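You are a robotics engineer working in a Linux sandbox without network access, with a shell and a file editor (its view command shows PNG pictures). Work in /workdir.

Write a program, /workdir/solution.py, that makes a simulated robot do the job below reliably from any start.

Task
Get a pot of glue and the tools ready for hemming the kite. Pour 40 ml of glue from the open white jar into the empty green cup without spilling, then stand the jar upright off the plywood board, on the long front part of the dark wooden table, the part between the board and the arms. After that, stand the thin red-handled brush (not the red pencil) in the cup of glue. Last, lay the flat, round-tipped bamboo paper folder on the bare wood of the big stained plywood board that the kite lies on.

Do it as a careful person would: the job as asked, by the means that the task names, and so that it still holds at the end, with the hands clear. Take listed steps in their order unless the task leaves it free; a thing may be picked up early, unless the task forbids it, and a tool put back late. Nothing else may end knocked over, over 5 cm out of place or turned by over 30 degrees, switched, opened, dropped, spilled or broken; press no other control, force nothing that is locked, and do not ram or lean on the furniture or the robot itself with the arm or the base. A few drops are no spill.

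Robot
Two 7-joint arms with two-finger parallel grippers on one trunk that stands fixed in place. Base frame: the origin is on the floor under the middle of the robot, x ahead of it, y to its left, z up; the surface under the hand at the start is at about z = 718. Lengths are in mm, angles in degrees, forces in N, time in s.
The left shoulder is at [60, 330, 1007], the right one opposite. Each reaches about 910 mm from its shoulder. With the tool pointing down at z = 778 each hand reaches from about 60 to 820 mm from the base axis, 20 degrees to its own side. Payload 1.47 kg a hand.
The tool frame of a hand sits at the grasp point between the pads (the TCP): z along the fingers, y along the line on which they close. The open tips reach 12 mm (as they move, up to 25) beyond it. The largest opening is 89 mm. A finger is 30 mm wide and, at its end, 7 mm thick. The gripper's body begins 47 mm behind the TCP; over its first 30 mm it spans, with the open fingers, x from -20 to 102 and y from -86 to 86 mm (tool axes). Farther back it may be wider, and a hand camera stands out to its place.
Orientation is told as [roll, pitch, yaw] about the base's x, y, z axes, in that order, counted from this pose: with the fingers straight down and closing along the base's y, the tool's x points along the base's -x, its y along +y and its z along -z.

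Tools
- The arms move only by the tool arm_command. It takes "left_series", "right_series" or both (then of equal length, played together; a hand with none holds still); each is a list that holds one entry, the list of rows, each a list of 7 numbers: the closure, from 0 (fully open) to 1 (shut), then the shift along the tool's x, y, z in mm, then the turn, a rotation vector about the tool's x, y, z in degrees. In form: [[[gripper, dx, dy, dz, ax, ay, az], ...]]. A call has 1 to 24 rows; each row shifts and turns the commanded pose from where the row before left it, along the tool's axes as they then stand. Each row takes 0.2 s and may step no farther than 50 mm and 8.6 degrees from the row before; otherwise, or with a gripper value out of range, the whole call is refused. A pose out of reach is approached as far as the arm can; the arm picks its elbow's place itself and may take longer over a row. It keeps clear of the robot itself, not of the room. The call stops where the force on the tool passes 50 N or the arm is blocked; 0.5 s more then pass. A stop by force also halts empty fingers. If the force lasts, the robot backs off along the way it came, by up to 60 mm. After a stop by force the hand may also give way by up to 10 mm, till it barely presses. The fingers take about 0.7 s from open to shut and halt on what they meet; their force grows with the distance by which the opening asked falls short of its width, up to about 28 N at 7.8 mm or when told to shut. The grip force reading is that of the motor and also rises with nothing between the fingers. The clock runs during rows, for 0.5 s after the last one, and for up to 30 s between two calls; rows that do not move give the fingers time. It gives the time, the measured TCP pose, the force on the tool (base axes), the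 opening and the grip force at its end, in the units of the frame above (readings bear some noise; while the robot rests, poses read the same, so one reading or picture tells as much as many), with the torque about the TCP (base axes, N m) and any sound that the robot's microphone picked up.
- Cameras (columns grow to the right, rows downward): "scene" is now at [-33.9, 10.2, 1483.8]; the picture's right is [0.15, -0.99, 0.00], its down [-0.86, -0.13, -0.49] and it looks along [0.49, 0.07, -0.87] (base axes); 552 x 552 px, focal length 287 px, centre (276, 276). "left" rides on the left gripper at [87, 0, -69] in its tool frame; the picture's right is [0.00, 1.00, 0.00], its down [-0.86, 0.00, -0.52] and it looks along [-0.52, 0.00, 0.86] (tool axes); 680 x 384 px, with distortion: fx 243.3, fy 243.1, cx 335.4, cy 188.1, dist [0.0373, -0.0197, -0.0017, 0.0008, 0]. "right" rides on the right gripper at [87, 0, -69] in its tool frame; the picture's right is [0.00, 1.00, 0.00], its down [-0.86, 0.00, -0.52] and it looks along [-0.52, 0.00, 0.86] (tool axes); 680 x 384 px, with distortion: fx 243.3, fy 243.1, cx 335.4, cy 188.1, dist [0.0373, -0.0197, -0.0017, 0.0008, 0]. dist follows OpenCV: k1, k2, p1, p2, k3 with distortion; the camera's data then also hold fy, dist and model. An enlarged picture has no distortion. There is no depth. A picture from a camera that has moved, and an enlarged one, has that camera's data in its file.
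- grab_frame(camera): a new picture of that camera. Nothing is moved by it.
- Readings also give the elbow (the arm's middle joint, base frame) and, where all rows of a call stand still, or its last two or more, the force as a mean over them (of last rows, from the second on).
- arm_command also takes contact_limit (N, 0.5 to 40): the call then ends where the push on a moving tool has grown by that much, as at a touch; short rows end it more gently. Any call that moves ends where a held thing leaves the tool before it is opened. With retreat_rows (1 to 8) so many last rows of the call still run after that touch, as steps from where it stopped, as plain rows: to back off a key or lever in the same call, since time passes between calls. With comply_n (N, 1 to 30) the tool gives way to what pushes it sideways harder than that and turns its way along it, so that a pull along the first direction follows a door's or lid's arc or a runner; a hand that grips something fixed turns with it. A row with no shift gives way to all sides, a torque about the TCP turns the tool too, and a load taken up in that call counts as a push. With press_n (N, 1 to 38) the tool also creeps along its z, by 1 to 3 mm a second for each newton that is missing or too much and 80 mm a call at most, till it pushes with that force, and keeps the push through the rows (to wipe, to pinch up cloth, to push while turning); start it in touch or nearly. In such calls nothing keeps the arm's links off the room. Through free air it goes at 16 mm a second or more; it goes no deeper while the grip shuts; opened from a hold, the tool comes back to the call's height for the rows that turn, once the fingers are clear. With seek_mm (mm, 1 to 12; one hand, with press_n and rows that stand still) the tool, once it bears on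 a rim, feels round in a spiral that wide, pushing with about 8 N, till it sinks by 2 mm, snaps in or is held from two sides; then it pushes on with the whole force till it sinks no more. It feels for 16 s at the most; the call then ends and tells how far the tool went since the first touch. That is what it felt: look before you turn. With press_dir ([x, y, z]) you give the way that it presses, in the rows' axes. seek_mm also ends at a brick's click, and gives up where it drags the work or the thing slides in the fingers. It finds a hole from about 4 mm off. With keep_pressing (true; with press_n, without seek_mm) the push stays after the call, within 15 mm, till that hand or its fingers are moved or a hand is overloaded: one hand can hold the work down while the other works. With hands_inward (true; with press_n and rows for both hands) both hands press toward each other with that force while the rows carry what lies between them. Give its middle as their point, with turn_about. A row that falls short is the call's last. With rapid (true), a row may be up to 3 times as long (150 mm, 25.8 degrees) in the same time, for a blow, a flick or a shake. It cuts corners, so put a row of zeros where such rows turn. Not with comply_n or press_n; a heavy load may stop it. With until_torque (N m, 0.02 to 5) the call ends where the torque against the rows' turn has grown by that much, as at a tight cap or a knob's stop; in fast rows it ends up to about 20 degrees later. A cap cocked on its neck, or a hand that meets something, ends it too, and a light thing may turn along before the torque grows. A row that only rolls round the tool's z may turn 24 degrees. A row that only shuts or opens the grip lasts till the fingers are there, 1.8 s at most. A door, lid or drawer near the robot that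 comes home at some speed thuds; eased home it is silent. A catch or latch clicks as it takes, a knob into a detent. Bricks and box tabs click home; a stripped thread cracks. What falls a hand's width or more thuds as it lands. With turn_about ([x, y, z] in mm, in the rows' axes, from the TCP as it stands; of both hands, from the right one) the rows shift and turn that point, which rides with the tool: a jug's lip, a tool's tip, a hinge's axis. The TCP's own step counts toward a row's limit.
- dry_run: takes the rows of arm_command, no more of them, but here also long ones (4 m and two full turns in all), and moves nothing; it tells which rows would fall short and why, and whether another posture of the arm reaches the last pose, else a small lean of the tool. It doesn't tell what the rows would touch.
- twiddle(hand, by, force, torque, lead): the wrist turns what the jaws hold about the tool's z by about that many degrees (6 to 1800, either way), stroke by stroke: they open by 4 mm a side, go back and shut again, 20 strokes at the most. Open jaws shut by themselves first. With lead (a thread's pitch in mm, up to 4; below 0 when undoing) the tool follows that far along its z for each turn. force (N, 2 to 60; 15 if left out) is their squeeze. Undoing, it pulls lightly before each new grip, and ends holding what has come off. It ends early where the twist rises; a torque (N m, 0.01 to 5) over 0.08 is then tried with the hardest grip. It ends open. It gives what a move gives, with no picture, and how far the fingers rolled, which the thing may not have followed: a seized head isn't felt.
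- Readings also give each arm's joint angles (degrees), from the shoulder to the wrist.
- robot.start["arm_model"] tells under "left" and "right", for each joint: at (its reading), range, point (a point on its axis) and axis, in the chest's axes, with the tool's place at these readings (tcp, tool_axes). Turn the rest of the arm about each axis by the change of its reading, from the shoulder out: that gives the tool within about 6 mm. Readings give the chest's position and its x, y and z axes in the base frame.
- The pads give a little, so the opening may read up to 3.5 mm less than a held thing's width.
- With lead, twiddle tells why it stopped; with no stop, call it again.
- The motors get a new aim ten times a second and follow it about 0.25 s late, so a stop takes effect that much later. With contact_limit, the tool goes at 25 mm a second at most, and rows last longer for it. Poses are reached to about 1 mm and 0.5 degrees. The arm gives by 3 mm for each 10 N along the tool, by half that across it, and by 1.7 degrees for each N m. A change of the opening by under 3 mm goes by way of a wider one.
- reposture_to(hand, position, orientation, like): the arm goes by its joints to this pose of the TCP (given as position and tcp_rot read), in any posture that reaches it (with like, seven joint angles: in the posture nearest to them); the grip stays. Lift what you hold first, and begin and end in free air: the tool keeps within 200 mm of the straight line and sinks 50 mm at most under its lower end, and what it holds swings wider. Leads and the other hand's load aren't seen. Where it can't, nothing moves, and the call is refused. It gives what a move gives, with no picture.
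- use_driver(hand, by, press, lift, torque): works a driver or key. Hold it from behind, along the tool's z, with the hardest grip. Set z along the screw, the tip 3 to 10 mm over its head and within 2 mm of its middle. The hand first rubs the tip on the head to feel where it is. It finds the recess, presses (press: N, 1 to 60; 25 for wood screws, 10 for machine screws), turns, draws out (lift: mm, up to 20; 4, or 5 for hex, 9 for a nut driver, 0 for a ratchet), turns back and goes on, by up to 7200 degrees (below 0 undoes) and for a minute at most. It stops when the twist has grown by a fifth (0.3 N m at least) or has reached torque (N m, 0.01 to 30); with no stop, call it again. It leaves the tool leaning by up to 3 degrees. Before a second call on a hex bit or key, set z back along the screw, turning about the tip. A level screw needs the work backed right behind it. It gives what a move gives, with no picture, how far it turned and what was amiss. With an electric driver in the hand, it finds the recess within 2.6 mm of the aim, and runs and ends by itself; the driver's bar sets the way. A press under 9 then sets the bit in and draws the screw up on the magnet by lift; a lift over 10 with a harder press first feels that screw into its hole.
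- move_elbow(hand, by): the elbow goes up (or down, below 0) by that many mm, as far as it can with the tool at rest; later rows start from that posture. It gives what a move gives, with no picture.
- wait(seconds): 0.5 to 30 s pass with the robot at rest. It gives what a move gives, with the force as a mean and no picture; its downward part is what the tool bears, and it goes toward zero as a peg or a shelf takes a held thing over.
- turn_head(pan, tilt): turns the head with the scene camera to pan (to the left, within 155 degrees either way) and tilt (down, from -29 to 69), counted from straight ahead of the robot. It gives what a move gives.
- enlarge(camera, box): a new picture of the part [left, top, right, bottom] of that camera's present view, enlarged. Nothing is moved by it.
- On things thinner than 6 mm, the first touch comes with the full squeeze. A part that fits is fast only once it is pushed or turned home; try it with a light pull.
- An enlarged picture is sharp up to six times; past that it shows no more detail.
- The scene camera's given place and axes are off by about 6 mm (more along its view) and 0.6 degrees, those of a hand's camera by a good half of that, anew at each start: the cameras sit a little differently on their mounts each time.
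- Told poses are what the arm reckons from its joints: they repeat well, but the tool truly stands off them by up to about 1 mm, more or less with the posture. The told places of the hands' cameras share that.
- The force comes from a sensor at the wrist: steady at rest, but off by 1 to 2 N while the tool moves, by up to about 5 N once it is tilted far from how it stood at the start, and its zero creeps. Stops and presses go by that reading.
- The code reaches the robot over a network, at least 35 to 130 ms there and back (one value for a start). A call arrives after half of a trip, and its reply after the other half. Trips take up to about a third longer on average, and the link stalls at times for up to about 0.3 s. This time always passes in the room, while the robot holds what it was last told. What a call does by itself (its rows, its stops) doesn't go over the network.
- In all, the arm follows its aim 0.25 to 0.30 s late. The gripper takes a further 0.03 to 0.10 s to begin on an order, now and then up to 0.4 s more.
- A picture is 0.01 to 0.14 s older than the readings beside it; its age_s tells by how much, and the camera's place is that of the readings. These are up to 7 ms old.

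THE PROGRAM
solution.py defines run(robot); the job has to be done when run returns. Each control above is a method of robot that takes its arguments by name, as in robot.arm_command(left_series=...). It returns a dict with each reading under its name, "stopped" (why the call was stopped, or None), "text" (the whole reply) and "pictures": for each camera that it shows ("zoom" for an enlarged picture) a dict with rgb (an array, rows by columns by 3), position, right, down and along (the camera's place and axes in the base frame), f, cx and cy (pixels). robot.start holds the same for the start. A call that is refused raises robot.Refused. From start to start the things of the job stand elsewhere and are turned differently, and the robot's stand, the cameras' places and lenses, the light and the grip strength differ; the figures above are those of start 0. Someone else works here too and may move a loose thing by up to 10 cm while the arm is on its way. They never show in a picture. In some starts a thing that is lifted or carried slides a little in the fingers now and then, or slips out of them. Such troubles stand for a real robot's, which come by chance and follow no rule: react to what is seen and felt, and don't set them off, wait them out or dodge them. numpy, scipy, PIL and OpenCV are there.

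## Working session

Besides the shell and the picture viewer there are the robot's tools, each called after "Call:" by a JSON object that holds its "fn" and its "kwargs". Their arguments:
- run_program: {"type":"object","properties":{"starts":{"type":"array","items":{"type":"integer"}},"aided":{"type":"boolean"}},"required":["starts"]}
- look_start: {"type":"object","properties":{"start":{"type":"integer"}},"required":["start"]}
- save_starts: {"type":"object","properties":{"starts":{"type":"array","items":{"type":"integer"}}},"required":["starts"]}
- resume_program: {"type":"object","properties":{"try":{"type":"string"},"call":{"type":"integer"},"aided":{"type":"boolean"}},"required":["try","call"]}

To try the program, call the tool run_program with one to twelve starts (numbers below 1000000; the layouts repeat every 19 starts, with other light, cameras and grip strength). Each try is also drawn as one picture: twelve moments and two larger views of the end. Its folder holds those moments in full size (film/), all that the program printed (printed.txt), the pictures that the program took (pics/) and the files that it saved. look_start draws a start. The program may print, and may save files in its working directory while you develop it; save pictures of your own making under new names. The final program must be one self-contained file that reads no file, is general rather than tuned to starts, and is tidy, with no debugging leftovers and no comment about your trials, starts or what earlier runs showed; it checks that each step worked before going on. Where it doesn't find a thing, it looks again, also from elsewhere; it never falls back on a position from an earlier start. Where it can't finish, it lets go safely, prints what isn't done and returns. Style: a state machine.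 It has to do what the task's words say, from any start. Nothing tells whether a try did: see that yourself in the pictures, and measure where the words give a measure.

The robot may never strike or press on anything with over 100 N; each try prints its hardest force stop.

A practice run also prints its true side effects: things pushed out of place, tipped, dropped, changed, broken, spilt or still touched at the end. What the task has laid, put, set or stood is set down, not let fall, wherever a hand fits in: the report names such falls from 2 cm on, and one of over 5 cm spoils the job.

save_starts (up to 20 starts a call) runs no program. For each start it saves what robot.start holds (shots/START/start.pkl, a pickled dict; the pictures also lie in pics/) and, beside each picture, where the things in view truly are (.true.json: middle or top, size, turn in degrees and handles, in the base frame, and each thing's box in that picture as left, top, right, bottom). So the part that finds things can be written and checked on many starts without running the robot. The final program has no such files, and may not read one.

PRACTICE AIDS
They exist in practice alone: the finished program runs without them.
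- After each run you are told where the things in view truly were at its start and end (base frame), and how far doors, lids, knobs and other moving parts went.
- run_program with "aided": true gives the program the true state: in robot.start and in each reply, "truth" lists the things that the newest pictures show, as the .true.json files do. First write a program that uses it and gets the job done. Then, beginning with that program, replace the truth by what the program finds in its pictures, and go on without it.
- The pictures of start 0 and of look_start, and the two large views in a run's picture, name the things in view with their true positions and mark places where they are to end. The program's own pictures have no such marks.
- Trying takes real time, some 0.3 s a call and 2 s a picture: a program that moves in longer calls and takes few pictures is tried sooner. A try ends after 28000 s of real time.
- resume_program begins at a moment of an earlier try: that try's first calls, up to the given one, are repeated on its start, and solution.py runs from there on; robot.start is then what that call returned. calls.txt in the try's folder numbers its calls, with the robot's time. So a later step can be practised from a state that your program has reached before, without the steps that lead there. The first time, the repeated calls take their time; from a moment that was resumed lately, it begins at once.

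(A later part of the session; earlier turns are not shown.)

Call:
{"fn": "run_program", "kwargs": {"starts": [20,21,23,24,25,26,28,30,32,33,36,37], "aided": true}}

```text
start 20: the program ran to its end; ended at 119 s after 101 calls; force stops 0; side effects: none; picture: runs/010_start20/film.png
truly, at the start (base frame, mm): glue jar middle [721.0, -94.0, 766.0], turned -94.0 degrees; rinse cup middle [510.0, -57.0, 761.0], turned 20.0 degrees; bench front leaf top [375.0, -3.0, 718.0], turned -90.0 degrees; glue brush middle [627.0, -349.0, 723.0], turned 93.0 degrees; bamboo paper folder middle [341.0, -164.0, 721.0], turned -176.0 degrees; plywood work board top [910.0, -280.0, 720.0], turned -90.0 degrees; paper offcut middle [490.0, -387.0, 720.0], its own corners [[468.0, -348.0, 718.0], [478.0, -400.0, 722.0], [507.0, -430.0, 718.0], [499.0, -326.0, 718.0]], 100% lying open; paper offcut middle [522.0, -353.0, 719.0], its own corners [[500.0, -323.0, 718.0], [469.0, -346.0, 718.0], [558.0, -386.0, 718.0], [555.0, -353.0, 718.0]], 100% lying open
truly, at the end (base frame, mm): glue jar middle [420.0, 202.0, 764.0], turned -63.0 degrees; rinse cup middle [510.0, -57.0, 761.0], turned 20.0 degrees; bench front leaf top [375.0, -3.0, 718.0], turned -90.0 degrees; glue brush middle [507.0, -33.0, 793.0], turned -78.0 degrees; bamboo paper folder middle [681.0, -310.0, 723.0], turned 90.0 degrees; plywood work board top [910.0, -280.0, 720.0], turned -90.0 degrees; thread spool middle [485.0, 470.0, 739.0], turned -90.0 degrees; line spool middle [505.0, -528.0, 738.0], turned -70.0 degrees; small open bag middle [505.0, -528.0, 734.0]; clothes peg middle [495.0, 540.0, 723.0], turned -70.0 degrees; paper offcut middle [485.0, -458.0, 720.0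], its own corners [[449.0, -444.0, 718.0], [460.0, -470.0, 718.0], [494.0, -473.0, 721.0], [518.0, -445.0, 718.0]], 100% lying open; paper offcut middle [490.0, -387.0, 720.0], its own corners [[468.0, -348.0, 718.0], [478.0, -400.0, 722.0], [507.0, -430.0, 718.0], [499.0, -326.0, 718.0]], 100% lying open; paper offcut middle [523.0, -435.0, 720.0], its own corners [[502.0, -427.0, 719.0], [507.0, -437.0, 719.0], [545.0, -450.0, 718.0], [531.0, -428.0, 718.0]], 100% lying open
END t 118.2 {'jar': ([420.0, 202.0, 764.0], 0), 'cup': ([510.0, -57.0, 761.0], 0), 'brush': ([507.0, -33.0, 793.0], 54), 'folder': ([681.0, -310.0, 723.0], 0)}

start 21: the program ran to its end; ended at 124 s after 101 calls; force stops 0; side effects: none; picture: runs/010_start21/film.png
truly, at the start (base frame, mm): glue jar middle [728.0, -95.0, 766.0], turned 167.0 degrees; rinse cup middle [564.0, -68.0, 761.0], turned -145.0 degrees; bench front leaf top [375.0, -3.0, 718.0], turned -90.0 degrees; glue brush middle [694.0, -446.0, 723.0], turned 90.0 degrees; bamboo paper folder middle [465.0, -119.0, 721.0], turned -82.0 degrees; plywood work board top [910.0, -280.0, 720.0], turned -90.0 degrees; paper offcut middle [490.0, -387.0, 720.0], its own corners [[468.0, -348.0, 718.0], [478.0, -400.0, 722.0], [507.0, -430.0, 718.0], [499.0, -326.0, 718.0]], 100% lying open; paper offcut middle [522.0, -353.0, 719.0], its own corners [[500.0, -323.0, 718.0], [469.0, -346.0, 718.0], [558.0, -386.0, 718.0], [555.0, -353.0, 718.0]], 100% lying open; paper offcut middle [552.0, -320.0, 719.0], its own corners [[532.0, -307.0, 723.0], [535.0, -344.0, 719.0], [567.0, -355.0, 718.0], [568.0, -296.0, 718.0]], 100% lying open
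truly, at the end (base frame, mm): glue jar middle [480.0, 202.0, 764.0], turned -165.0 degrees; rinse cup middle [564.0, -68.0, 761.0], turned -145.0 degrees; bench front leaf top [375.0, -3.0, 718.0], turned -90.0 degrees; glue brush middle [576.0, -47.0, 793.0], turned -116.0 degrees; bamboo paper folder middle [681.0, -311.0, 723.0], turned 90.0 degrees; plywood work board top [910.0, -280.0, 720.0], turned -90.0 degrees; thread spool middle [485.0, 470.0, 739.0], turned -90.0 degrees; line spool middle [505.0, -528.0, 738.0], turned -70.0 degrees; small open bag middle [505.0, -528.0, 734.0]; clothes peg middle [495.0, 540.0, 723.0], turned -70.0 degrees; paper offcut middle [485.0, -458.0, 720.0], its own corners [[449.0, -444.0, 718.0], [460.0, -470.0, 718.0], [494.0, -473.0, 721.0], [518.0, -445.0, 718.0]], 100% lying open; paper offcut middle [490.0, -387.0, 720.0], its own corners [[468.0, -348.0, 718.0], [478.0, -400.0, 722.0], [507.0, -430.0, 718.0], [499.0, -326.0, 718.0]], 100% lying open; paper offcut middle [523.0, -435.0, 720.0], its own corners [[502.0, -427.0, 719.0], [507.0, -437.0, 719.0], [545.0, -450.0, 718.0], [531.0, -428.0, 718.0]], 100% lying open
END t 123.6 {'jar': ([480.0, 202.0, 764.0], 0), 'cup': ([564.0, -68.0, 761.0], 0), 'brush': ([576.0, -47.0, 793.0], 54), 'folder': ([681.0, -311.0, 723.0], 0)}

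start 23: the program ran to its end; ended at 117 s after 101 calls; force stops 0; side effects: none; picture: runs/010_start23/film.png
truly, at the start (base frame, mm): glue jar middle [703.0, -32.0, 766.0], turned 21.0 degrees; rinse cup middle [528.0, 18.0, 761.0], turned -101.0 degrees; bench front leaf top [375.0, 47.0, 718.0], turned -90.0 degrees; glue brush middle [673.0, -248.0, 723.0], turned -85.0 degrees; bamboo paper folder middle [378.0, -330.0, 721.0], turned -99.0 degrees; plywood work board top [910.0, -230.0, 720.0], turned -90.0 degrees
truly, at the end (base frame, mm): glue jar middle [421.0, 281.0, 764.0], turned 54.0 degrees; rinse cup middle [528.0, 18.0, 761.0], turned -102.0 degrees; bench front leaf top [375.0, 47.0, 718.0], turned -90.0 degrees; glue brush middle [522.0, 42.0, 793.0], turned -77.0 degrees; bamboo paper folder middle [679.0, -262.0, 723.0], turned 91.0 degrees; plywood work board top [910.0, -230.0, 720.0], turned -90.0 degrees; thread spool middle [485.0, 520.0, 739.0], turned -90.0 degrees; line spool middle [505.0, -478.0, 738.0], turned -70.0 degrees; small open bag middle [505.0, -478.0, 734.0]; clothes peg middle [495.0, 590.0, 723.0], turned -70.0 degrees; paper offcut middle [485.0, -408.0, 720.0], its own corners [[449.0, -394.0, 718.0], [460.0, -420.0, 718.0], [494.0, -423.0, 721.0], [518.0, -395.0, 718.0]], 100% lying open; paper offcut middle [523.0, -385.0, 720.0], its own corners [[502.0, -377.0, 719.0], [507.0, -387.0, 719.0], [545.0, -400.0, 718.0], [531.0, -378.0, 718.0]], 100% lying open
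END t 117.0 {'jar': ([421.0, 281.0, 764.0], 0), 'cup': ([528.0, 18.0, 761.0], 0), 'brush': ([522.0, 42.0, 793.0], 54), 'folder': ([679.0, -262.0, 723.0], 0)}

start 24: the program ran to its end; ended at 116 s after 101 calls; force stops 0; side effects: none; picture: runs/010_start24/film.png
truly, at the start (base frame, mm): glue jar middle [817.0, -54.0, 766.0], turned -58.0 degrees; rinse cup middle [557.0, -12.0, 761.0], turned -158.0 degrees; bench front leaf top [375.0, 47.0, 718.0], turned -90.0 degrees; glue brush middle [695.0, -368.0, 723.0], turned -69.0 degrees; bamboo paper folder middle [369.0, 30.0, 721.0], turned -177.0 degrees; plywood work board top [910.0, -230.0, 720.0], turned -90.0 degrees; paper offcut middle [490.0, -337.0, 720.0], its own corners [[468.0, -298.0, 718.0], [478.0, -350.0, 722.0], [507.0, -380.0, 718.0], [499.0, -276.0, 718.0]], 100% lying open; paper offcut middle [522.0, -303.0, 719.0], its own corners [[500.0, -273.0, 718.0], [469.0, -296.0, 718.0], [558.0, -336.0, 718.0], [555.0, -303.0, 718.0]], 100% lying open
truly, at the end (base frame, mm): glue jar middle [419.0, 243.0, 764.0], turned -16.0 degrees; rinse cup middle [557.0, -12.0, 761.0], turned -158.0 degrees; bench front leaf top [375.0, 47.0, 718.0], turned -90.0 degrees; glue brush middle [551.0, 11.0, 793.0], turned -76.0 degrees; bamboo paper folder middle [681.0, -259.0, 723.0], turned 90.0 degrees; plywood work board top [910.0, -230.0, 720.0], turned -90.0 degrees; thread spool middle [485.0, 520.0, 739.0], turned -90.0 degrees; line spool middle [505.0, -478.0, 738.0], turned -70.0 degrees; small open bag middle [505.0, -478.0, 734.0]; clothes peg middle [495.0, 590.0, 723.0], turned -70.0 degrees; paper offcut middle [485.0, -408.0, 720.0], its own corners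 [[449.0, -394.0, 718.0], [460.0, -420.0, 718.0], [494.0, -423.0, 721.0], [518.0, -395.0, 718.0]], 100% lying open; paper offcut middle [523.0, -385.0, 720.0], its own corners [[502.0, -377.0, 719.0], [507.0, -387.0, 719.0], [545.0, -400.0, 718.0], [531.0, -378.0, 718.0]], 100% lying open
END t 115.4 {'jar': ([419.0, 243.0, 764.0], 0), 'cup': ([557.0, -12.0, 761.0], 0), 'brush': ([551.0, 11.0, 793.0], 54), 'folder': ([681.0, -259.0, 723.0], 0)}

start 25: the program ran to its end; ended at 165 s after 139 calls; force stops 0; side effects: none; picture: runs/010_start25/film.png
truly, at the start (base frame, mm): glue jar middle [817.0, -104.0, 766.0], turned -58.0 degrees; rinse cup middle [474.0, -81.0, 761.0], turned 92.0 degrees; bench front leaf top [375.0, -3.0, 718.0], turned -90.0 degrees; glue brush middle [678.0, -75.0, 723.0], turned -83.0 degrees; bamboo paper folder middle [322.0, -359.0, 721.0], turned -144.0 degrees; plywood work board top [910.0, -280.0, 720.0], turned -90.0 degrees; paper offcut middle [490.0, -387.0, 720.0], its own corners [[468.0, -348.0, 718.0], [478.0, -400.0, 722.0], [507.0, -430.0, 718.0], [499.0, -326.0, 718.0]], 100% lying open; paper offcut middle [522.0, -353.0, 719.0], its own corners [[500.0, -323.0, 718.0], [469.0, -346.0, 718.0], [558.0, -386.0, 718.0], [555.0, -353.0, 718.0]], 100% lying open; paper offcut middle [552.0, -320.0, 719.0], its own corners [[532.0, -307.0, 723.0], [535.0, -344.0, 719.0], [567.0, -355.0, 718.0], [568.0, -296.0, 718.0]], 100% lying open; paper offcut middle [485.0, -458.0, 720.0], its own corners [[449.0, -444.0, 718.0], [460.0, -470.0, 718.0], [494.0, -473.0, 721.0], [518.0, -445.0, 718.0]], 100% lying open; paper offcut middle [523.0, -435.0, 720.0], its own corners [[502.0, -427.0, 719.0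], [507.0, -437.0, 719.0], [545.0, -450.0, 718.0], [531.0, -428.0, 718.0]], 100% lying open; paper offcut middle [547.0, -414.0, 720.0], its own corners [[542.0, -389.0, 718.0], [533.0, -430.0, 718.0], [558.0, -423.0, 720.0], [559.0, -403.0, 718.0]], 100% lying open
truly, at the end (base frame, mm): glue jar middle [418.0, 162.0, 764.0], turned 38.0 degrees; rinse cup middle [474.0, -81.0, 761.0], turned 92.0 degrees; bench front leaf top [375.0, -3.0, 718.0], turned -90.0 degrees; glue brush middle [469.0, -58.0, 793.0], turned -78.0 degrees; bamboo paper folder middle [680.0, -311.0, 723.0], turned 90.0 degrees; plywood work board top [910.0, -280.0, 720.0], turned -90.0 degrees; thread spool middle [485.0, 470.0, 739.0], turned -90.0 degrees; line spool middle [505.0, -528.0, 738.0], turned -70.0 degrees; small open bag middle [505.0, -528.0, 734.0]; clothes peg middle [495.0, 540.0, 723.0], turned -70.0 degrees; paper offcut middle [485.0, -458.0, 720.0], its own corners [[449.0, -444.0, 718.0], [460.0, -470.0, 718.0], [494.0, -473.0, 721.0], [518.0, -445.0, 718.0]], 100% lying open; paper offcut middle [490.0, -387.0, 720.0], its own corners [[468.0, -348.0, 718.0], [478.0, -400.0, 722.0], [507.0, -430.0, 718.0], [499.0, -326.0, 718.0]], 100% lying open; paper offcut middle [523.0, -435.0, 720.0], its own corners [[502.0, -427.0, 719.0], [507.0, -437.0, 719.0], [545.0, -450.0, 718.0], [531.0, -428.0, 718.0]], 100% lying open
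TAKE_FOLDER: the folder is not where it was
LAY_FOLDER: the folder has left the fingers
END t 164.7 {'jar': ([418.0, 162.0, 764.0], 0), 'cup': ([474.0, -81.0, 761.0], 0), 'brush': ([469.0, -58.0, 793.0], 54), 'folder': ([680.0, -311.0, 723.0], 0)}

start 26: the program ran to its end; ended at 127 s after 101 calls; force stops 0; side effects: none; picture: runs/010_start26/film.png
truly, at the start (base frame, mm): glue jar middle [794.0, -37.0, 766.0], turned 76.0 degrees; rinse cup middle [366.0, -5.0, 761.0], turned 159.0 degrees; bench front leaf top [375.0, 47.0, 718.0], turned -90.0 degrees; glue brush middle [656.0, -344.0, 723.0], turned -40.0 degrees; bamboo paper folder middle [264.0, -219.0, 721.0], turned -37.0 degrees; plywood work board top [910.0, -230.0, 720.0], turned -90.0 degrees; paper offcut middle [490.0, -337.0, 720.0], its own corners [[468.0, -298.0, 718.0], [478.0, -350.0, 722.0], [507.0, -380.0, 718.0], [499.0, -276.0, 718.0]], 100% lying open; paper offcut middle [522.0, -303.0, 719.0], its own corners [[500.0, -273.0, 718.0], [469.0, -296.0, 718.0], [558.0, -336.0, 718.0], [555.0, -303.0, 718.0]], 100% lying open; thread spool middle [485.0, 520.0, 739.0], turned -90.0 degrees; paper offcut middle [552.0, -270.0, 719.0], its own corners [[532.0, -257.0, 723.0], [535.0, -294.0, 719.0], [567.0, -305.0, 718.0], [568.0, -246.0, 718.0]], 100% lying open; paper offcut middle [485.0, -408.0, 720.0], its own corners [[449.0, -394.0, 718.0], [460.0, -420.0, 718.0], [494.0, -423.0, 721.0], [518.0, -395.0, 718.0]], 100% lying open; paper offcut middle [523.0, -385.0, 720.0], its own corners [[502.0, -377.0, 719.0], [507.0, -387.0, 719.0], [545.0, -400.0, 718.0], [531.0, -378.0, 718.0]], 100% lying open; paper offcut middle [547.0, -364.0, 720.0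], its own corners [[542.0, -339.0, 718.0], [533.0, -380.0, 718.0], [558.0, -373.0, 720.0], [559.0, -353.0, 718.0]], 100% lying open; clothes peg middle [495.0, 590.0, 723.0], turned -70.0 degrees; line spool middle [505.0, -478.0, 738.0], turned -70.0 degrees; small open bag middle [505.0, -478.0, 734.0]
truly, at the end (base frame, mm): glue jar middle [299.0, 200.0, 764.0], turned -178.0 degrees; rinse cup middle [366.0, -5.0, 761.0], turned 159.0 degrees; bench front leaf top [375.0, 47.0, 718.0], turned -90.0 degrees; glue brush middle [355.0, 16.0, 794.0], turned -63.0 degrees; bamboo paper folder middle [661.0, -10.0, 723.0], turned 89.0 degrees; plywood work board top [910.0, -230.0, 720.0], turned -90.0 degrees; thread spool middle [485.0, 520.0, 739.0], turned -90.0 degrees; line spool middle [505.0, -478.0, 738.0], turned -70.0 degrees; small open bag middle [505.0, -478.0, 734.0]; clothes peg middle [495.0, 590.0, 723.0], turned -70.0 degrees; paper offcut middle [485.0, -408.0, 720.0], its own corners [[449.0, -394.0, 718.0], [460.0, -420.0, 718.0], [494.0, -423.0, 721.0], [518.0, -395.0, 718.0]], 100% lying open
END t 126.0 {'jar': ([299.0, 200.0, 764.0], 0), 'cup': ([366.0, -5.0, 761.0], 0), 'brush': ([355.0, 16.0, 794.0], 54), 'folder': ([661.0, -10.0, 723.0], 0)}

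start 28: the program ran to its end; ended at 123 s after 101 calls; force stops 0; side effects: none; picture: runs/010_start28/film.png
truly, at the start (base frame, mm): glue jar middle [786.0, 0.0, 766.0], turned 16.0 degrees; rinse cup middle [525.0, 17.0, 761.0], turned -53.0 degrees; bench front leaf top [375.0, 47.0, 718.0], turned -90.0 degrees; glue brush middle [649.0, -291.0, 723.0], turned 124.0 degrees; bamboo paper folder middle [311.0, -230.0, 721.0], turned -170.0 degrees; plywood work board top [910.0, -230.0, 720.0], turned -90.0 degrees; paper offcut middle [490.0, -337.0, 720.0], its own corners [[468.0, -298.0, 718.0], [478.0, -350.0, 722.0], [507.0, -380.0, 718.0], [499.0, -276.0, 718.0]], 100% lying open; paper offcut middle [522.0, -303.0, 719.0], its own corners [[500.0, -273.0, 718.0], [469.0, -296.0, 718.0], [558.0, -336.0, 718.0], [555.0, -303.0, 718.0]], 100% lying open; paper offcut middle [552.0, -270.0, 719.0], its own corners [[532.0, -257.0, 723.0], [535.0, -294.0, 719.0], [567.0, -305.0, 718.0], [568.0, -246.0, 718.0]], 100% lying open; paper offcut middle [547.0, -364.0, 720.0], its own corners [[542.0, -339.0, 718.0], [533.0, -380.0, 718.0], [558.0, -373.0, 720.0], [559.0, -353.0, 718.0]], 100% lying open; paper offcut middle [523.0, -385.0, 720.0], its own corners [[502.0, -377.0, 719.0], [507.0, -387.0, 719.0], [545.0, -400.0, 718.0], [531.0, -378.0, 718.0]], 100% lying open; paper offcut middle [485.0, -408.0, 720.0], its own corners [[449.0, -394.0, 718.0], [460.0, -420.0, 718.0], [494.0, -423.0, 721.0], [518.0, -395.0, 718.0]], 100% lying open; line spool middle [505.0, -478.0, 738.0], turned -70.0 degrees; small open bag middle [505.0, -478.0, 734.0]
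truly, at the end (base frame, mm): glue jar middle [421.0, 280.0, 764.0], turned 40.0 degrees; rinse cup middle [525.0, 17.0, 761.0], turned -53.0 degrees; bench front leaf top [375.0, 47.0, 718.0], turned -90.0 degrees; glue brush middle [520.0, 41.0, 793.0], turned -78.0 degrees; bamboo paper folder middle [661.0, -9.0, 723.0], turned 90.0 degrees; plywood work board top [910.0, -230.0, 720.0], turned -90.0 degrees; thread spool middle [485.0, 520.0, 739.0], turned -90.0 degrees; line spool middle [505.0, -478.0, 738.0], turned -70.0 degrees; small open bag middle [505.0, -478.0, 734.0]; clothes peg middle [495.0, 590.0, 723.0], turned -70.0 degrees; paper offcut middle [485.0, -408.0, 720.0], its own corners [[449.0, -394.0, 718.0], [460.0, -420.0, 718.0], [494.0, -423.0, 721.0], [518.0, -395.0, 718.0]], 100% lying open; paper offcut middle [523.0, -385.0, 720.0], its own corners [[502.0, -377.0, 719.0], [507.0, -387.0, 719.0], [545.0, -400.0, 718.0], [531.0, -378.0, 718.0]], 100% lying open
END t 122.9 {'jar': ([421.0, 280.0, 764.0], 0), 'cup': ([525.0, 17.0, 761.0], 0), 'brush': ([520.0, 41.0, 793.0], 54), 'folder': ([661.0, -9.0, 723.0], 0)}

start 30: the program ran to its end; ended at 168 s after 146 calls; force stops 0; side effects: paper folder tipped; picture: runs/010_start30/film.png
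truly, at the start (base frame, mm): glue jar middle [756.0, -33.0, 766.0], turned -54.0 degrees; rinse cup middle [504.0, -15.0, 761.0], turned 158.0 degrees; bench front leaf top [375.0, 47.0, 718.0], turned -90.0 degrees; glue brush middle [632.0, -151.0, 723.0], turned 68.0 degrees; bamboo paper folder middle [239.0, -169.0, 721.0], turned -41.0 degrees; plywood work board top [910.0, -230.0, 720.0], turned -90.0 degrees; paper offcut middle [490.0, -337.0, 720.0], its own corners [[468.0, -298.0, 718.0], [478.0, -350.0, 722.0], [507.0, -380.0, 718.0], [499.0, -276.0, 718.0]], 100% lying open; paper offcut middle [522.0, -303.0, 719.0], its own corners [[500.0, -273.0, 718.0], [469.0, -296.0, 718.0], [558.0, -336.0, 718.0], [555.0, -303.0, 718.0]], 100% lying open; paper offcut middle [485.0, -408.0, 720.0], its own corners [[449.0, -394.0, 718.0], [460.0, -420.0, 718.0], [494.0, -423.0, 721.0], [518.0, -395.0, 718.0]], 100% lying open; paper offcut middle [552.0, -270.0, 719.0], its own corners [[532.0, -257.0, 723.0], [535.0, -294.0, 719.0], [567.0, -305.0, 718.0], [568.0, -246.0, 718.0]], 100% lying open; paper offcut middle [523.0, -385.0, 720.0], its own corners [[502.0, -377.0, 719.0], [507.0, -387.0, 719.0], [545.0, -400.0, 718.0], [531.0, -378.0, 718.0]], 100% lying open; paper offcut middle [547.0, -364.0, 720.0], its own corners [[542.0, -339.0, 718.0], [533.0, -380.0, 718.0], [558.0, -373.0, 720.0], [559.0, -353.0, 718.0]], 100% lying open; line spool middle [505.0, -478.0, 738.0], turned -70.0 degrees; small open bag middle [505.0, -478.0, 734.0]
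truly, at the end (base frame, mm): glue jar middle [359.0, 201.0, 764.0], turned 47.0 degrees; rinse cup middle [508.0, -13.0, 761.0], turned 158.0 degrees; bench front leaf top [375.0, 47.0, 718.0], turned -90.0 degrees; glue brush middle [501.0, 10.0, 793.0], turned -73.0 degrees; bamboo paper folder middle [679.0, -260.0, 723.0], turned 89.0 degrees; plywood work board top [910.0, -230.0, 720.0], turned -90.0 degrees; thread spool middle [485.0, 520.0, 739.0], turned -90.0 degrees; line spool middle [505.0, -478.0, 738.0], turned -70.0 degrees; small open bag middle [505.0, -478.0, 734.0]; clothes peg middle [495.0, 590.0, 723.0], turned -70.0 degrees; paper offcut middle [485.0, -408.0, 720.0], its own corners [[449.0, -394.0, 718.0], [460.0, -420.0, 718.0], [494.0, -423.0, 721.0], [518.0, -395.0, 718.0]], 100% lying open; paper offcut middle [523.0, -385.0, 720.0], its own corners [[502.0, -377.0, 719.0], [507.0, -387.0, 719.0], [545.0, -400.0, 718.0], [531.0, -378.0, 718.0]], 100% lying open
LAY_FOLDER: the left arm was stopped: stopped (left hand): the held thing left the tool; the commanded pose is now the measured one
LAY_FOLDER: the folder has left the fingers
END t 167.9 {'jar': ([359.0, 201.0, 764.0], 0), 'cup': ([508.0, -13.0, 761.0], 0), 'brush': ([501.0, 10.0, 793.0], 54), 'folder': ([679.0, -260.0, 723.0], 180)}

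start 32: the program ran to its end; ended at 134 s after 121 calls; force stops 0; side effects: none; picture: runs/010_start32/film.png
truly, at the start (base frame, mm): glue jar middle [817.0, -54.0, 766.0], turned -58.0 degrees; rinse cup middle [519.0, -26.0, 761.0], turned 38.0 degrees; bench front leaf top [375.0, 47.0, 718.0], turned -90.0 degrees; glue brush middle [636.0, -218.0, 723.0], turned -79.0 degrees; bamboo paper folder middle [344.0, -85.0, 721.0], turned 57.0 degrees; plywood work board top [910.0, -230.0, 720.0], turned -90.0 degrees; paper offcut middle [490.0, -337.0, 720.0], its own corners [[468.0, -298.0, 718.0], [478.0, -350.0, 722.0], [507.0, -380.0, 718.0], [499.0, -276.0, 718.0]], 100% lying open; paper offcut middle [522.0, -303.0, 719.0], its own corners [[500.0, -273.0, 718.0], [469.0, -296.0, 718.0], [558.0, -336.0, 718.0], [555.0, -303.0, 718.0]], 100% lying open; paper offcut middle [552.0, -270.0, 719.0], its own corners [[532.0, -257.0, 723.0], [535.0, -294.0, 719.0], [567.0, -305.0, 718.0], [568.0, -246.0, 718.0]], 100% lying open; paper offcut middle [485.0, -408.0, 720.0], its own corners [[449.0, -394.0, 718.0], [460.0, -420.0, 718.0], [494.0, -423.0, 721.0], [518.0, -395.0, 718.0]], 100% lying open; paper offcut middle [523.0, -385.0, 720.0], its own corners [[502.0, -377.0, 719.0], [507.0, -387.0, 719.0], [545.0, -400.0, 718.0], [531.0, -378.0, 718.0]], 100% lying open; paper offcut middle [547.0, -364.0, 720.0], its own corners [[542.0, -339.0, 718.0], [533.0, -380.0, 718.0], [558.0, -373.0, 720.0], [559.0, -353.0, 718.0]], 100% lying open; line spool middle [505.0, -478.0, 738.0], turned -70.0 degrees; small open bag middle [505.0, -478.0, 734.0]
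truly, at the end (base frame, mm): glue jar middle [359.0, 201.0, 764.0], turned 41.0 degrees; rinse cup middle [519.0, -26.0, 761.0], turned 38.0 degrees; bench front leaf top [375.0, 47.0, 718.0], turned -90.0 degrees; glue brush middle [511.0, -3.0, 793.0], turned -74.0 degrees; bamboo paper folder middle [680.0, -260.0, 723.0], turned 90.0 degrees; plywood work board top [910.0, -230.0, 720.0], turned -90.0 degrees; thread spool middle [485.0, 520.0, 739.0], turned -90.0 degrees; line spool middle [505.0, -478.0, 738.0], turned -70.0 degrees; small open bag middle [505.0, -478.0, 734.0]; clothes peg middle [495.0, 590.0, 723.0], turned -70.0 degrees; paper offcut middle [485.0, -408.0, 720.0], its own corners [[449.0, -394.0, 718.0], [460.0, -420.0, 718.0], [494.0, -423.0, 721.0], [518.0, -395.0, 718.0]], 100% lying open; paper offcut middle [523.0, -385.0, 720.0], its own corners [[502.0, -377.0, 719.0], [507.0, -387.0, 719.0], [545.0, -400.0, 718.0], [531.0, -378.0, 718.0]], 100% lying open
TAKE_BRUSH: the fingers did not close on the brush
END t 133.3 {'jar': ([359.0, 201.0, 764.0], 0), 'cup': ([519.0, -26.0, 761.0], 0), 'brush': ([511.0, -3.0, 793.0], 54), 'folder': ([680.0, -260.0, 723.0], 0)}

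start 33: the program ran to its end; ended at 137 s after 138 calls; force stops 0; side effects: none; picture: runs/010_start33/film.png
truly, at the start (base frame, mm): glue jar middle [750.0, -33.0, 766.0], turned 152.0 degrees; rinse cup middle [325.0, -9.0, 761.0], turned 15.0 degrees; bench front leaf top [375.0, 47.0, 718.0], turned -90.0 degrees; glue brush middle [626.0, -157.0, 723.0], turned 81.0 degrees; bamboo paper folder middle [230.0, -267.0, 721.0], turned 78.0 degrees; plywood work board top [910.0, -230.0, 720.0], turned -90.0 degrees; paper offcut middle [490.0, -337.0, 720.0], its own corners [[468.0, -298.0, 718.0], [478.0, -350.0, 722.0], [507.0, -380.0, 718.0], [499.0, -276.0, 718.0]], 100% lying open; paper offcut middle [522.0, -303.0, 719.0], its own corners [[500.0, -273.0, 718.0], [469.0, -296.0, 718.0], [558.0, -336.0, 718.0], [555.0, -303.0, 718.0]], 100% lying open; paper offcut middle [552.0, -270.0, 719.0], its own corners [[532.0, -257.0, 723.0], [535.0, -294.0, 719.0], [567.0, -305.0, 718.0], [568.0, -246.0, 718.0]], 100% lying open; paper offcut middle [547.0, -364.0, 720.0], its own corners [[542.0, -339.0, 718.0], [533.0, -380.0, 718.0], [558.0, -373.0, 720.0], [559.0, -353.0, 718.0]], 100% lying open; paper offcut middle [485.0, -408.0, 720.0], its own corners [[449.0, -394.0, 718.0], [460.0, -420.0, 718.0], [494.0, -423.0, 721.0], [518.0, -395.0, 718.0]], 100% lying open; paper offcut middle [523.0, -385.0, 720.0], its own corners [[502.0, -377.0, 719.0], [507.0, -387.0, 719.0], [545.0, -400.0, 718.0], [531.0, -378.0, 718.0]], 100% lying open; line spool middle [505.0, -478.0, 738.0], turned -70.0 degrees; small open bag middle [505.0, -478.0, 734.0]
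truly, at the end (base frame, mm): glue jar middle [301.0, 242.0, 764.0], turned -140.0 degrees; rinse cup middle [325.0, -9.0, 761.0], turned 15.0 degrees; bench front leaf top [375.0, 47.0, 718.0], turned -90.0 degrees; glue brush middle [314.0, 13.0, 793.0], turned -59.0 degrees; bamboo paper folder middle [230.0, -267.0, 721.0], turned 78.0 degrees; plywood work board top [910.0, -230.0, 720.0], turned -90.0 degrees; line spool middle [505.0, -478.0, 738.0], turned -70.0 degrees; small open bag middle [505.0, -478.0, 734.0]; paper offcut middle [485.0, -408.0, 720.0], its own corners [[449.0, -394.0, 718.0], [460.0, -420.0, 718.0], [494.0, -423.0, 721.0], [518.0, -395.0, 718.0]], 100% lying open; paper offcut middle [523.0, -385.0, 720.0], its own corners [[502.0, -377.0, 719.0], [507.0, -387.0, 719.0], [545.0, -400.0, 718.0], [531.0, -378.0, 718.0]], 100% lying open
TAKE_FOLDER: reposture_to was refused: it found no way there; nothing moved
TAKE_FOLDER: reposture_to was refused: it found no way there; nothing moved
TAKE_FOLDER: reposture_to was refused: it found no way there; nothing moved
TAKE_FOLDER: reposture_to was refused: it found no way there; nothing moved
TAKE_FOLDER: reposture_to was refused: it found no way there; nothing moved
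TAKE_FOLDER: reposture_to was refused: it found no way there; nothing moved
TAKE_FOLDER: reposture_to was refused: it found no way there; nothing moved
Not done: lay the folder on the board
END t 137.3 {'jar': ([301.0, 242.0, 764.0], 0), 'cup': ([325.0, -9.0, 761.0], 0), 'brush': ([314.0, 13.0, 793.0], 54), 'folder': ([230.0, -267.0, 721.0], 0)}

start 36: the program ran to its end; ended at 97 s after 95 calls; force stops 0; side effects: glue jar is still touched; picture: runs/010_start36/film.png
truly, at the start (base frame, mm): glue jar middle [710.0, -26.0, 766.0], turned 178.0 degrees; rinse cup middle [492.0, 14.0, 761.0], turned 155.0 degrees; bench front leaf top [375.0, 47.0, 718.0], turned -90.0 degrees; glue brush middle [630.0, -94.0, 723.0], turned 103.0 degrees; bamboo paper folder middle [338.0, -138.0, 721.0], turned 117.0 degrees; plywood work board top [910.0, -230.0, 720.0], turned -90.0 degrees; paper offcut middle [522.0, -303.0, 719.0], its own corners [[500.0, -273.0, 718.0], [469.0, -296.0, 718.0], [558.0, -336.0, 718.0], [555.0, -303.0, 718.0]], 100% lying open; paper offcut middle [490.0, -337.0, 720.0], its own corners [[468.0, -298.0, 718.0], [478.0, -350.0, 722.0], [507.0, -380.0, 718.0], [499.0, -276.0, 718.0]], 100% lying open; paper offcut middle [552.0, -270.0, 719.0], its own corners [[532.0, -257.0, 723.0], [535.0, -294.0, 719.0], [567.0, -305.0, 718.0], [568.0, -246.0, 718.0]], 100% lying open; paper offcut middle [547.0, -364.0, 720.0], its own corners [[542.0, -339.0, 718.0], [533.0, -380.0, 718.0], [558.0, -373.0, 720.0], [559.0, -353.0, 718.0]], 100% lying open; paper offcut middle [523.0, -385.0, 720.0], its own corners [[502.0, -377.0, 719.0], [507.0, -387.0, 719.0], [545.0, -400.0, 718.0], [531.0, -378.0, 718.0]], 100%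 lying open; paper offcut middle [485.0, -408.0, 720.0], its own corners [[449.0, -394.0, 718.0], [460.0, -420.0, 718.0], [494.0, -423.0, 721.0], [518.0, -395.0, 718.0]], 100% lying open; line spool middle [505.0, -478.0, 738.0], turned -70.0 degrees; small open bag middle [505.0, -478.0, 734.0]
truly, at the end (base frame, mm): glue jar middle [362.0, 238.0, 764.0], turned -138.0 degrees; rinse cup middle [492.0, 14.0, 761.0], turned 155.0 degrees; bench front leaf top [375.0, 47.0, 718.0], turned -90.0 degrees; glue brush middle [630.0, -94.0, 723.0], turned 103.0 degrees; bamboo paper folder middle [338.0, -138.0, 721.0], turned 117.0 degrees; thread spool middle [485.0, 520.0, 739.0], turned -90.0 degrees; clothes peg middle [495.0, 590.0, 723.0], turned -70.0 degrees; pencil middle [630.0, 540.0, 722.0], turned -2.0 degrees; clothes peg middle [570.0, 600.0, 723.0], turned -20.0 degrees
TAKE_JAR: the right arm was stopped: stopped in row 5 (right hand): the held thing left the tool; the commanded pose is now the measured one
SET_JAR_DOWN: the right arm fell short of its goal
RECOVER: the right arm fell short of its goal
SET_JAR_DOWN: the right arm fell short of its goal
RECOVER: the right arm fell short of its goal
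SET_JAR_DOWN: the right arm fell short of its goal
RECOVER: the right arm fell short of its goal
SET_JAR_DOWN: the right arm fell short of its goal
Not done: stand the jar on the table; stand the brush in the cup; lay the folder on the board
END t 96.8 {'jar': ([361.0, 235.0, 904.0], 3), 'cup': ([492.0, 14.0, 761.0], 0), 'brush': ([630.0, -94.0, 723.0], 0), 'folder': ([338.0, -138.0, 721.0], 0)}

start 37: the program ran to its end; ended at 142 s after 117 calls; force stops 0; side effects: none; picture: runs/010_start37/film.png
truly, at the start (base frame, mm): glue jar middle [740.0, 35.0, 766.0], turned 17.0 degrees; rinse cup middle [369.0, 70.0, 761.0], turned 175.0 degrees; bench front leaf top [375.0, 97.0, 718.0], turned -90.0 degrees; glue brush middle [657.0, 13.0, 723.0], turned 92.0 degrees; bamboo paper folder middle [494.0, -65.0, 721.0], turned 86.0 degrees; plywood work board top [910.0, -180.0, 720.0], turned -90.0 degrees; paper offcut middle [490.0, -287.0, 720.0], its own corners [[468.0, -248.0, 718.0], [478.0, -300.0, 722.0], [507.0, -330.0, 718.0], [499.0, -226.0, 718.0]], 100% lying open; paper offcut middle [522.0, -253.0, 719.0], its own corners [[500.0, -223.0, 718.0], [469.0, -246.0, 718.0], [558.0, -286.0, 718.0], [555.0, -253.0, 718.0]], 100% lying open; paper offcut middle [552.0, -220.0, 719.0], its own corners [[532.0, -207.0, 723.0], [535.0, -244.0, 719.0], [567.0, -255.0, 718.0], [568.0, -196.0, 718.0]], 100% lying open; paper offcut middle [485.0, -358.0, 720.0], its own corners [[449.0, -344.0, 718.0], [460.0, -370.0, 718.0], [494.0, -373.0, 721.0], [518.0, -345.0, 718.0]], 100% lying open; paper offcut middle [523.0, -335.0, 720.0], its own corners [[502.0, -327.0, 719.0], [507.0, -337.0, 719.0], [545.0, -350.0, 718.0], [531.0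, -328.0, 718.0]], 100% lying open; paper offcut middle [547.0, -314.0, 720.0], its own corners [[542.0, -289.0, 718.0], [533.0, -330.0, 718.0], [558.0, -323.0, 720.0], [559.0, -303.0, 718.0]], 100% lying open; line spool middle [505.0, -428.0, 738.0], turned -70.0 degrees; small open bag middle [505.0, -428.0, 734.0]
truly, at the end (base frame, mm): glue jar middle [301.0, 320.0, 764.0], turned 101.0 degrees; rinse cup middle [369.0, 70.0, 761.0], turned 175.0 degrees; bench front leaf top [375.0, 97.0, 718.0], turned -90.0 degrees; glue brush middle [356.0, 91.0, 793.0], turned -55.0 degrees; bamboo paper folder middle [682.0, -208.0, 723.0], turned 90.0 degrees; plywood work board top [910.0, -180.0, 720.0], turned -90.0 degrees; thread spool middle [485.0, 570.0, 739.0], turned -90.0 degrees; line spool middle [505.0, -428.0, 738.0], turned -70.0 degrees; small open bag middle [505.0, -428.0, 734.0]; clothes peg middle [495.0, 640.0, 723.0], turned -70.0 degrees; paper offcut middle [485.0, -358.0, 720.0], its own corners [[449.0, -344.0, 718.0], [460.0, -370.0, 718.0], [494.0, -373.0, 721.0], [518.0, -345.0, 718.0]], 100% lying open
TAKE_FOLDER: the fingers did not meet the surface beside the folder
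END t 141.5 {'jar': ([301.0, 320.0, 764.0], 0), 'cup': ([369.0, 70.0, 761.0], 0), 'brush': ([356.0, 91.0, 793.0], 54), 'folder': ([682.0, -208.0, 723.0], 0)}
```

```bash
cd /workdir; for s in 25 30 32 36 37; do echo == $s; sed -e 's/ arm_command stopped in row \([0-9]*\) ([a-z]* hand): the force on the tool changed by as much as was asked; the commanded pose now lies on the row.s line, as far along as the tool got/ touch r\1/' -e 's/\[\[\([^]]*\)\], \[\([^]]*\)\]\] \[\[.*/L \1 R \2/' runs/010_start$s/dbg.txt | grep -v "jar in hand.*tilt [0-9] .*xx" | awk -v s=$s '(s==36 || !/jar in hand/) && !/^SURVEY call/ && !/^END/' | cut -c1-135 | head -32 | tail -n +$([ $s = 36 ] && echo 1 || echo 6); done
```

```text
== 25
TAKE_BRUSH call 43 t 49.8 right [-41.2, -32.4, 1.1, 127.9, 0.4, 84.3, -40.3] w 88.8
   stop 50 touch r16 L 300.0, 530.0, 1079.9 R 672.8, -25.0, 744.5
   brush in hand 57 [-49.1   0.3  21.6] tilt 3 dip 90.0 w 6.7
STAND_BRUSH call 57 t 69.0 right [24.9, 51.4, 4.0, 41.7, -3.0, 87.2, -69.3] w 6.7
   brush in hand 62 [-50.3  -0.1  21.8] tilt 76 dip 14.0 w 6.7
   brush in hand 65 [-49.6  -0.   21.6] tilt 63 dip 26.9 w 6.7
   moved 71 SURVEY brush [469.0, -57.0, 804.0] -79.0 -> [469.0, -58.0, 793.0] -78.0 54
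TAKE_FOLDER call 75 t 86.8 right [-42.6, -32.3, 2.0, 127.9, 1.2, 84.4, -41.0] w 44.8
   moved 80 TAKE_FOLDER folder [322.0, -359.0, 721.0] -144.0 -> [351.0, -327.0, 722.0] -142.0 0
TAKE_FOLDER: the folder is not where it was
RECOVER call 80 t 94.3 right [-6.9, -15.8, 0.8, 170.3, 0.5, 25.6, 137.4] w 50.1
   moved 85 SURVEY folder [351.0, -327.0, 722.0] -142.0 -> [375.0, -300.0, 721.0] -140.0 0
TAKE_FOLDER call 89 t 102.6 right [-41.2, -32.2, 0.8, 127.8, 0.7, 84.4, -40.7] w 50.1
   stop 96 touch r14 L 300.0, 530.0, 1079.9 R 375.8, -299.5, 741.1
LAY_FOLDER call 101 t 119.8 right [1.6, -30.3, 3.5, 146.3, 1.8, 63.8, 144.2] w 22.1
LAY_FOLDER: the folder has left the fingers
RECOVER call 103 t 127.2 right [0.7, 44.0, 1.4, 89.2, -1.5, 46.9, -86.9] w 0.0
   moved 109 SURVEY folder [375.0, -300.0, 722.0] -140.0 -> [677.0, -309.0, 723.0] 90.0 0
TAKE_FOLDER call 113 t 134.7 right [-41.2, -32.3, 1.1, 127.7, 0.6, 84.5, -40.3] w 30.0
   stop 120 touch r16 L 300.0, 530.0, 1079.9 R 677.4, -308.8, 743.2
LAY_FOLDER call 125 t 150.4 right [-1.1, 29.8, 4.2, 77.7, -1.8, 72.4, -86.7] w 22.1
   stop 128 touch r12 L 300.0, 530.0, 1079.9 R 679.7, -310.3, 745.7
   moved 135 SURVEY folder [677.0, -309.0, 724.0] 90.0 -> [680.0, -311.0, 723.0] 90.0 0
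== 30
TAKE_BRUSH call 43 t 45.1 right [-41.2, -32.3, 1.0, 127.9, 0.7, 84.4, -40.7] w 88.8
   stop 50 touch r15 L 300.2, 530.0, 1079.9 R 613.1, -197.8, 744.3
   brush in hand 57 [-51.4  -0.5  21.4] tilt 4 dip 90.0 w 6.9
STAND_BRUSH call 57 t 63.4 right [14.6, 19.3, -1.3, 93.2, 0.6, 67.5, 125.1] w 6.9
   brush in hand 62 [-51.1  -0.5  24.4] tilt 76 dip 13.9 w 6.9
   brush in hand 65 [-51.    0.7  22.9] tilt 63 dip 27.1 w 6.9
   moved 71 SURVEY brush [498.0, 9.0, 803.0] -74.0 -> [497.0, 9.0, 793.0] -72.0 54
TAKE_FOLDER call 75 t 84.8 right [-39.8, -32.4, 0.0, 127.9, 0.2, 84.4, -40.1] w 44.9
   stop 82 touch r16 L 238.9, -169.4, 741.0 R 301.0, -529.8, 1079.9
LAY_FOLDER call 87 t 100.7 left [66.6, 11.7, 3.9, 103.5, -0.7, 64.6, 29.8] w 22.1
   stop 88 reposture_to stopped (left hand): the held thing left the tool; the commanded pose is now the measured one L 373.3, -172.8, 
    88 heard: thud
LAY_FOLDER: the left arm was stopped: stopped (left hand): the held thing left the tool; the commanded pose is now the measured one
RECOVER call 88 t 102.4 left [57.4, 23.9, 1.1, 84.4, -0.6, 71.8, 54.4] w 0.0
   moved 92 SURVEY folder [238.0, -169.0, 722.0] -41.0 -> [397.0, -3.0, 721.0] -21.0 180
TAKE_FOLDER call 96 t 108.1 left [-41.6, -32.1, 1.2, 127.7, 0.7, 84.7, -40.5] w 29.9
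   stop 103 touch r14 L 299.9, 529.7, 1079.8 R 373.9, 6.0, 740.8
LAY_FOLDER call 108 t 123.3 right [42.4, -1.6, 4.6, 120.1, -0.2, 61.6, -112.2] w 22.1
LAY_FOLDER: the folder has left the fingers
RECOVER call 110 t 130.3 right [4.8, 44.3, -0.9, 88.9, 1.4, 46.7, 92.9] w 0.0
   moved 116 SURVEY cup [504.0, -15.0, 761.0] 158.0 -> [508.0, -13.0, 761.0] 158.0 0
   moved 116 SURVEY brush [497.0, 9.0, 793.0] -72.0 -> [501.0, 10.0, 793.0] -73.0 54
   moved 116 SURVEY folder [397.0, -3.0, 722.0] -21.0 -> [679.0, -260.0, 723.0] 91.0 180
TAKE_FOLDER call 120 t 139.3 right [-41.5, -32.3, 1.2, 127.9, 0.8, 84.4, -40.5] w 29.9
   stop 127 touch r15 L 299.8, 529.7, 1079.8 R 679.3, -259.4, 742.7
LAY_FOLDER call 132 t 154.5 right [4.1, 31.2, 3.4, 75.4, -2.2, 73.4, -83.0] w 22.1
   stop 135 touch r10 L 299.8, 529.7, 1079.8 R 681.0, -259.8, 751.1
== 32
TAKE_BRUSH call 43 t 50.1 right [-41.2, -32.2, 1.0, 127.8, 0.7, 84.4, -40.4] w 88.8
   stop 50 touch r14 L 300.5, 530.4, 1080.2 R 626.4, -168.4, 744.8
TAKE_BRUSH: the fingers did not close on the brush
RECOVER call 52 t 62.9 right [13.8, 39.7, 2.4, 99.0, -2.0, 41.3, -84.1] w 0.0
   moved 58 SURVEY brush [636.0, -218.0, 723.0] -79.0 -> [659.0, -310.0, 723.0] -78.0 4
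TAKE_BRUSH call 63 t 70.3 right [-41.2, -32.1, 1.2, 127.6, 0.4, 84.6, -40.2] w 30.1
   stop 70 touch r15 L 300.5, 530.4, 1080.2 R 649.2, -260.7, 745.0
   brush in hand 77 [-49.3   0.6  22. ] tilt 6 dip 90.1 w 6.7
STAND_BRUSH call 77 t 85.8 right [3.6, 24.4, 4.0, 85.9, -1.9, 69.9, -94.2] w 6.7
   brush in hand 82 [-49.5  -0.1  23.2] tilt 77 dip 13.7 w 6.7
   brush in hand 85 [-49.8  -0.2  21.8] tilt 64 dip 27.3 w 6.7
   moved 91 SURVEY brush [513.0, -2.0, 804.0] -77.0 -> [511.0, -3.0, 793.0] -74.0 54
TAKE_FOLDER call 95 t 102.9 right [-38.9, -32.2, -0.5, 127.7, -0.5, 84.4, -39.4] w 44.8
   stop 102 touch r14 L 300.6, 530.0, 1080.0 R 344.7, -84.3, 741.3
LAY_FOLDER call 107 t 118.2 right [39.0, -17.8, 1.7, 136.2, 0.4, 61.6, -17.0] w 22.1
   stop 110 touch r11 L 300.6, 530.0, 1080.0 R 679.8, -258.6, 748.9
   moved 117 SURVEY folder [344.0, -86.0, 722.0] 57.0 -> [680.0, -260.0, 723.0] 90.0 0
== 36
TAKE_JAR call 9 t 7.5 right [-41.2, -32.4, 0.9, 127.9, 0.6, 84.4, -40.5] w 88.8
   jar in hand 18 [4.2 0.6 0.6] tilt 0 dip 22.0 w 66.8
   stop 20 arm_command stopped in row 5 (right hand): the held thing left the tool; the commanded pose is now the measured one L 300.0,
TAKE_JAR: the right arm was stopped: stopped in row 5 (right hand): the held thing left the tool; the commanded pose is now the measure
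RECOVER call 20 t 22.9 right [10.4, 36.7, 8.2, 96.7, 103.9, 38.4, -132.1] w 0.0
TAKE_JAR call 31 t 30.3 right [-41.8, -32.3, 1.4, 127.9, 0.8, 84.4, -40.6] w 30.0
   jar in hand 40 [ 3.7  0.2 -0.4] tilt 0 dip 22.0 w 65.6
POUR call 42 t 46.0 right [10.7, 37.2, 8.2, 96.1, 103.6, 37.9, -132.1] w 65.6
   jar in hand 43 [-10.4   0.2   5.9] tilt 0 dip 22.3 w 65.6
   jar in hand 45 [-19.2  -0.5   7.9] tilt 48 dip 76.9 w 65.6
SET_JAR_DOWN call 49 t 55.8 right [4.0, 32.8, 10.5, 105.0, 63.4, 77.1, -135.9] w 65.6
   jar in hand 50 [-19.    0.2   7.7] tilt 7 dip 21.8 w 65.6
   jar in hand 52 [-22.3  -0.3   9. ] tilt 10 dip 21.9 w 65.6
SET_JAR_DOWN: the right arm fell short of its goal
RECOVER call 53 t 61.0 right [33.0, 42.2, 22.1, 109.7, 121.7, 38.6, -162.8] w 65.6
RECOVER: the right arm fell short of its goal
RECOVER call 54 t 63.3 right [31.4, 23.5, 25.6, 114.7, 111.9, 32.5, -142.1] w 65.6
SET_JAR_DOWN call 63 t 68.0 right [20.3, 5.8, 20.7, 135.4, 104.2, 48.1, -139.5] w 65.6
   jar in hand 64 [-21.1  -0.1   6.3] tilt 1 dip 22.1 w 65.6
   jar in hand 66 [-22.2   0.1   6.6] tilt 1 dip 22.1 w 65.6
SET_JAR_DOWN: the right arm fell short of its goal
RECOVER call 67 t 72.8 right [32.4, 42.3, 22.7, 109.7, 121.0, 38.3, -162.7] w 65.6
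RECOVER: the right arm fell short of its goal
RECOVER call 68 t 75.1 right [30.8, 23.6, 26.3, 114.6, 111.3, 32.4, -141.9] w 65.6
SET_JAR_DOWN call 77 t 79.8 right [19.5, 6.1, 21.4, 135.3, 104.1, 48.3, -139.2] w 65.6
   jar in hand 78 [-22.1   0.1   6.4] tilt 1 dip 22.0 w 65.6
   jar in hand 80 [-24.8  -0.6   7.3] tilt 3 dip 22.0 w 65.6
SET_JAR_DOWN: the right arm fell short of its goal
RECOVER call 81 t 84.7 right [32.0, 42.5, 23.1, 109.6, 121.4, 38.2, -163.2] w 65.6
RECOVER: the right arm fell short of its goal
RECOVER call 82 t 87.0 right [30.4, 23.8, 26.7, 114.5, 111.7, 32.1, -142.3] w 65.6
SET_JAR_DOWN call 91 t 91.7 right [19.2, 6.1, 21.9, 135.4, 104.8, 47.8, -139.9] w 65.6
== 37
TAKE_BRUSH call 43 t 52.1 right [-41.3, -32.2, 1.1, 127.8, 0.4, 84.5, -40.4] w 88.8
   stop 50 touch r15 L 299.9, 529.9, 1080.0 R 659.7, -37.7, 742.6
   brush in hand 57 [-51.8  -0.5  18.1] tilt 6 dip 89.8 w 6.7
STAND_BRUSH call 57 t 70.5 right [26.8, 43.9, -1.5, 54.9, 1.0, 81.6, 113.1] w 6.7
   brush in hand 62 [-50.4  -0.2  22.6] tilt 76 dip 13.8 w 6.7
   brush in hand 65 [-50.4   0.5  23.2] tilt 63 dip 27.0 w 6.7
   moved 71 SURVEY brush [356.0, 92.0, 804.0] -57.0 -> [356.0, 91.0, 793.0] -55.0 54
TAKE_FOLDER call 75 t 92.0 right [-41.4, -32.1, 1.3, 127.7, 0.4, 84.6, -40.3] w 44.7
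   stop 82 touch r8 L 299.9, 529.9, 1080.0 R 494.2, -65.0, 746.4
TAKE_FOLDER: the fingers did not meet the surface beside the folder
RECOVER call 82 t 101.3 right [29.4, 28.0, 2.0, 119.7, -1.9, 32.3, -53.2] w 50.0
   moved 87 SURVEY folder [494.0, -65.0, 721.0] 86.0 -> [540.0, 5.0, 721.0] 86.0 0
TAKE_FOLDER call 91 t 107.8 right [-41.4, -32.4, 1.2, 127.9, 0.6, 84.3, -40.5] w 50.0
   stop 98 touch r16 L 299.9, 529.9, 1080.0 R 540.5, 5.5, 739.3
LAY_FOLDER call 103 t 126.0 right [31.2, 23.1, 4.6, 87.7, -1.9, 69.6, -49.5] w 22.1
   stop 106 touch r14 L 299.8, 529.9, 1080.0 R 681.0, -207.8, 744.0
   moved 113 SURVEY folder [541.0, 5.0, 722.0] 86.0 -> [682.0, -208.0, 723.0] 90.0 0
```

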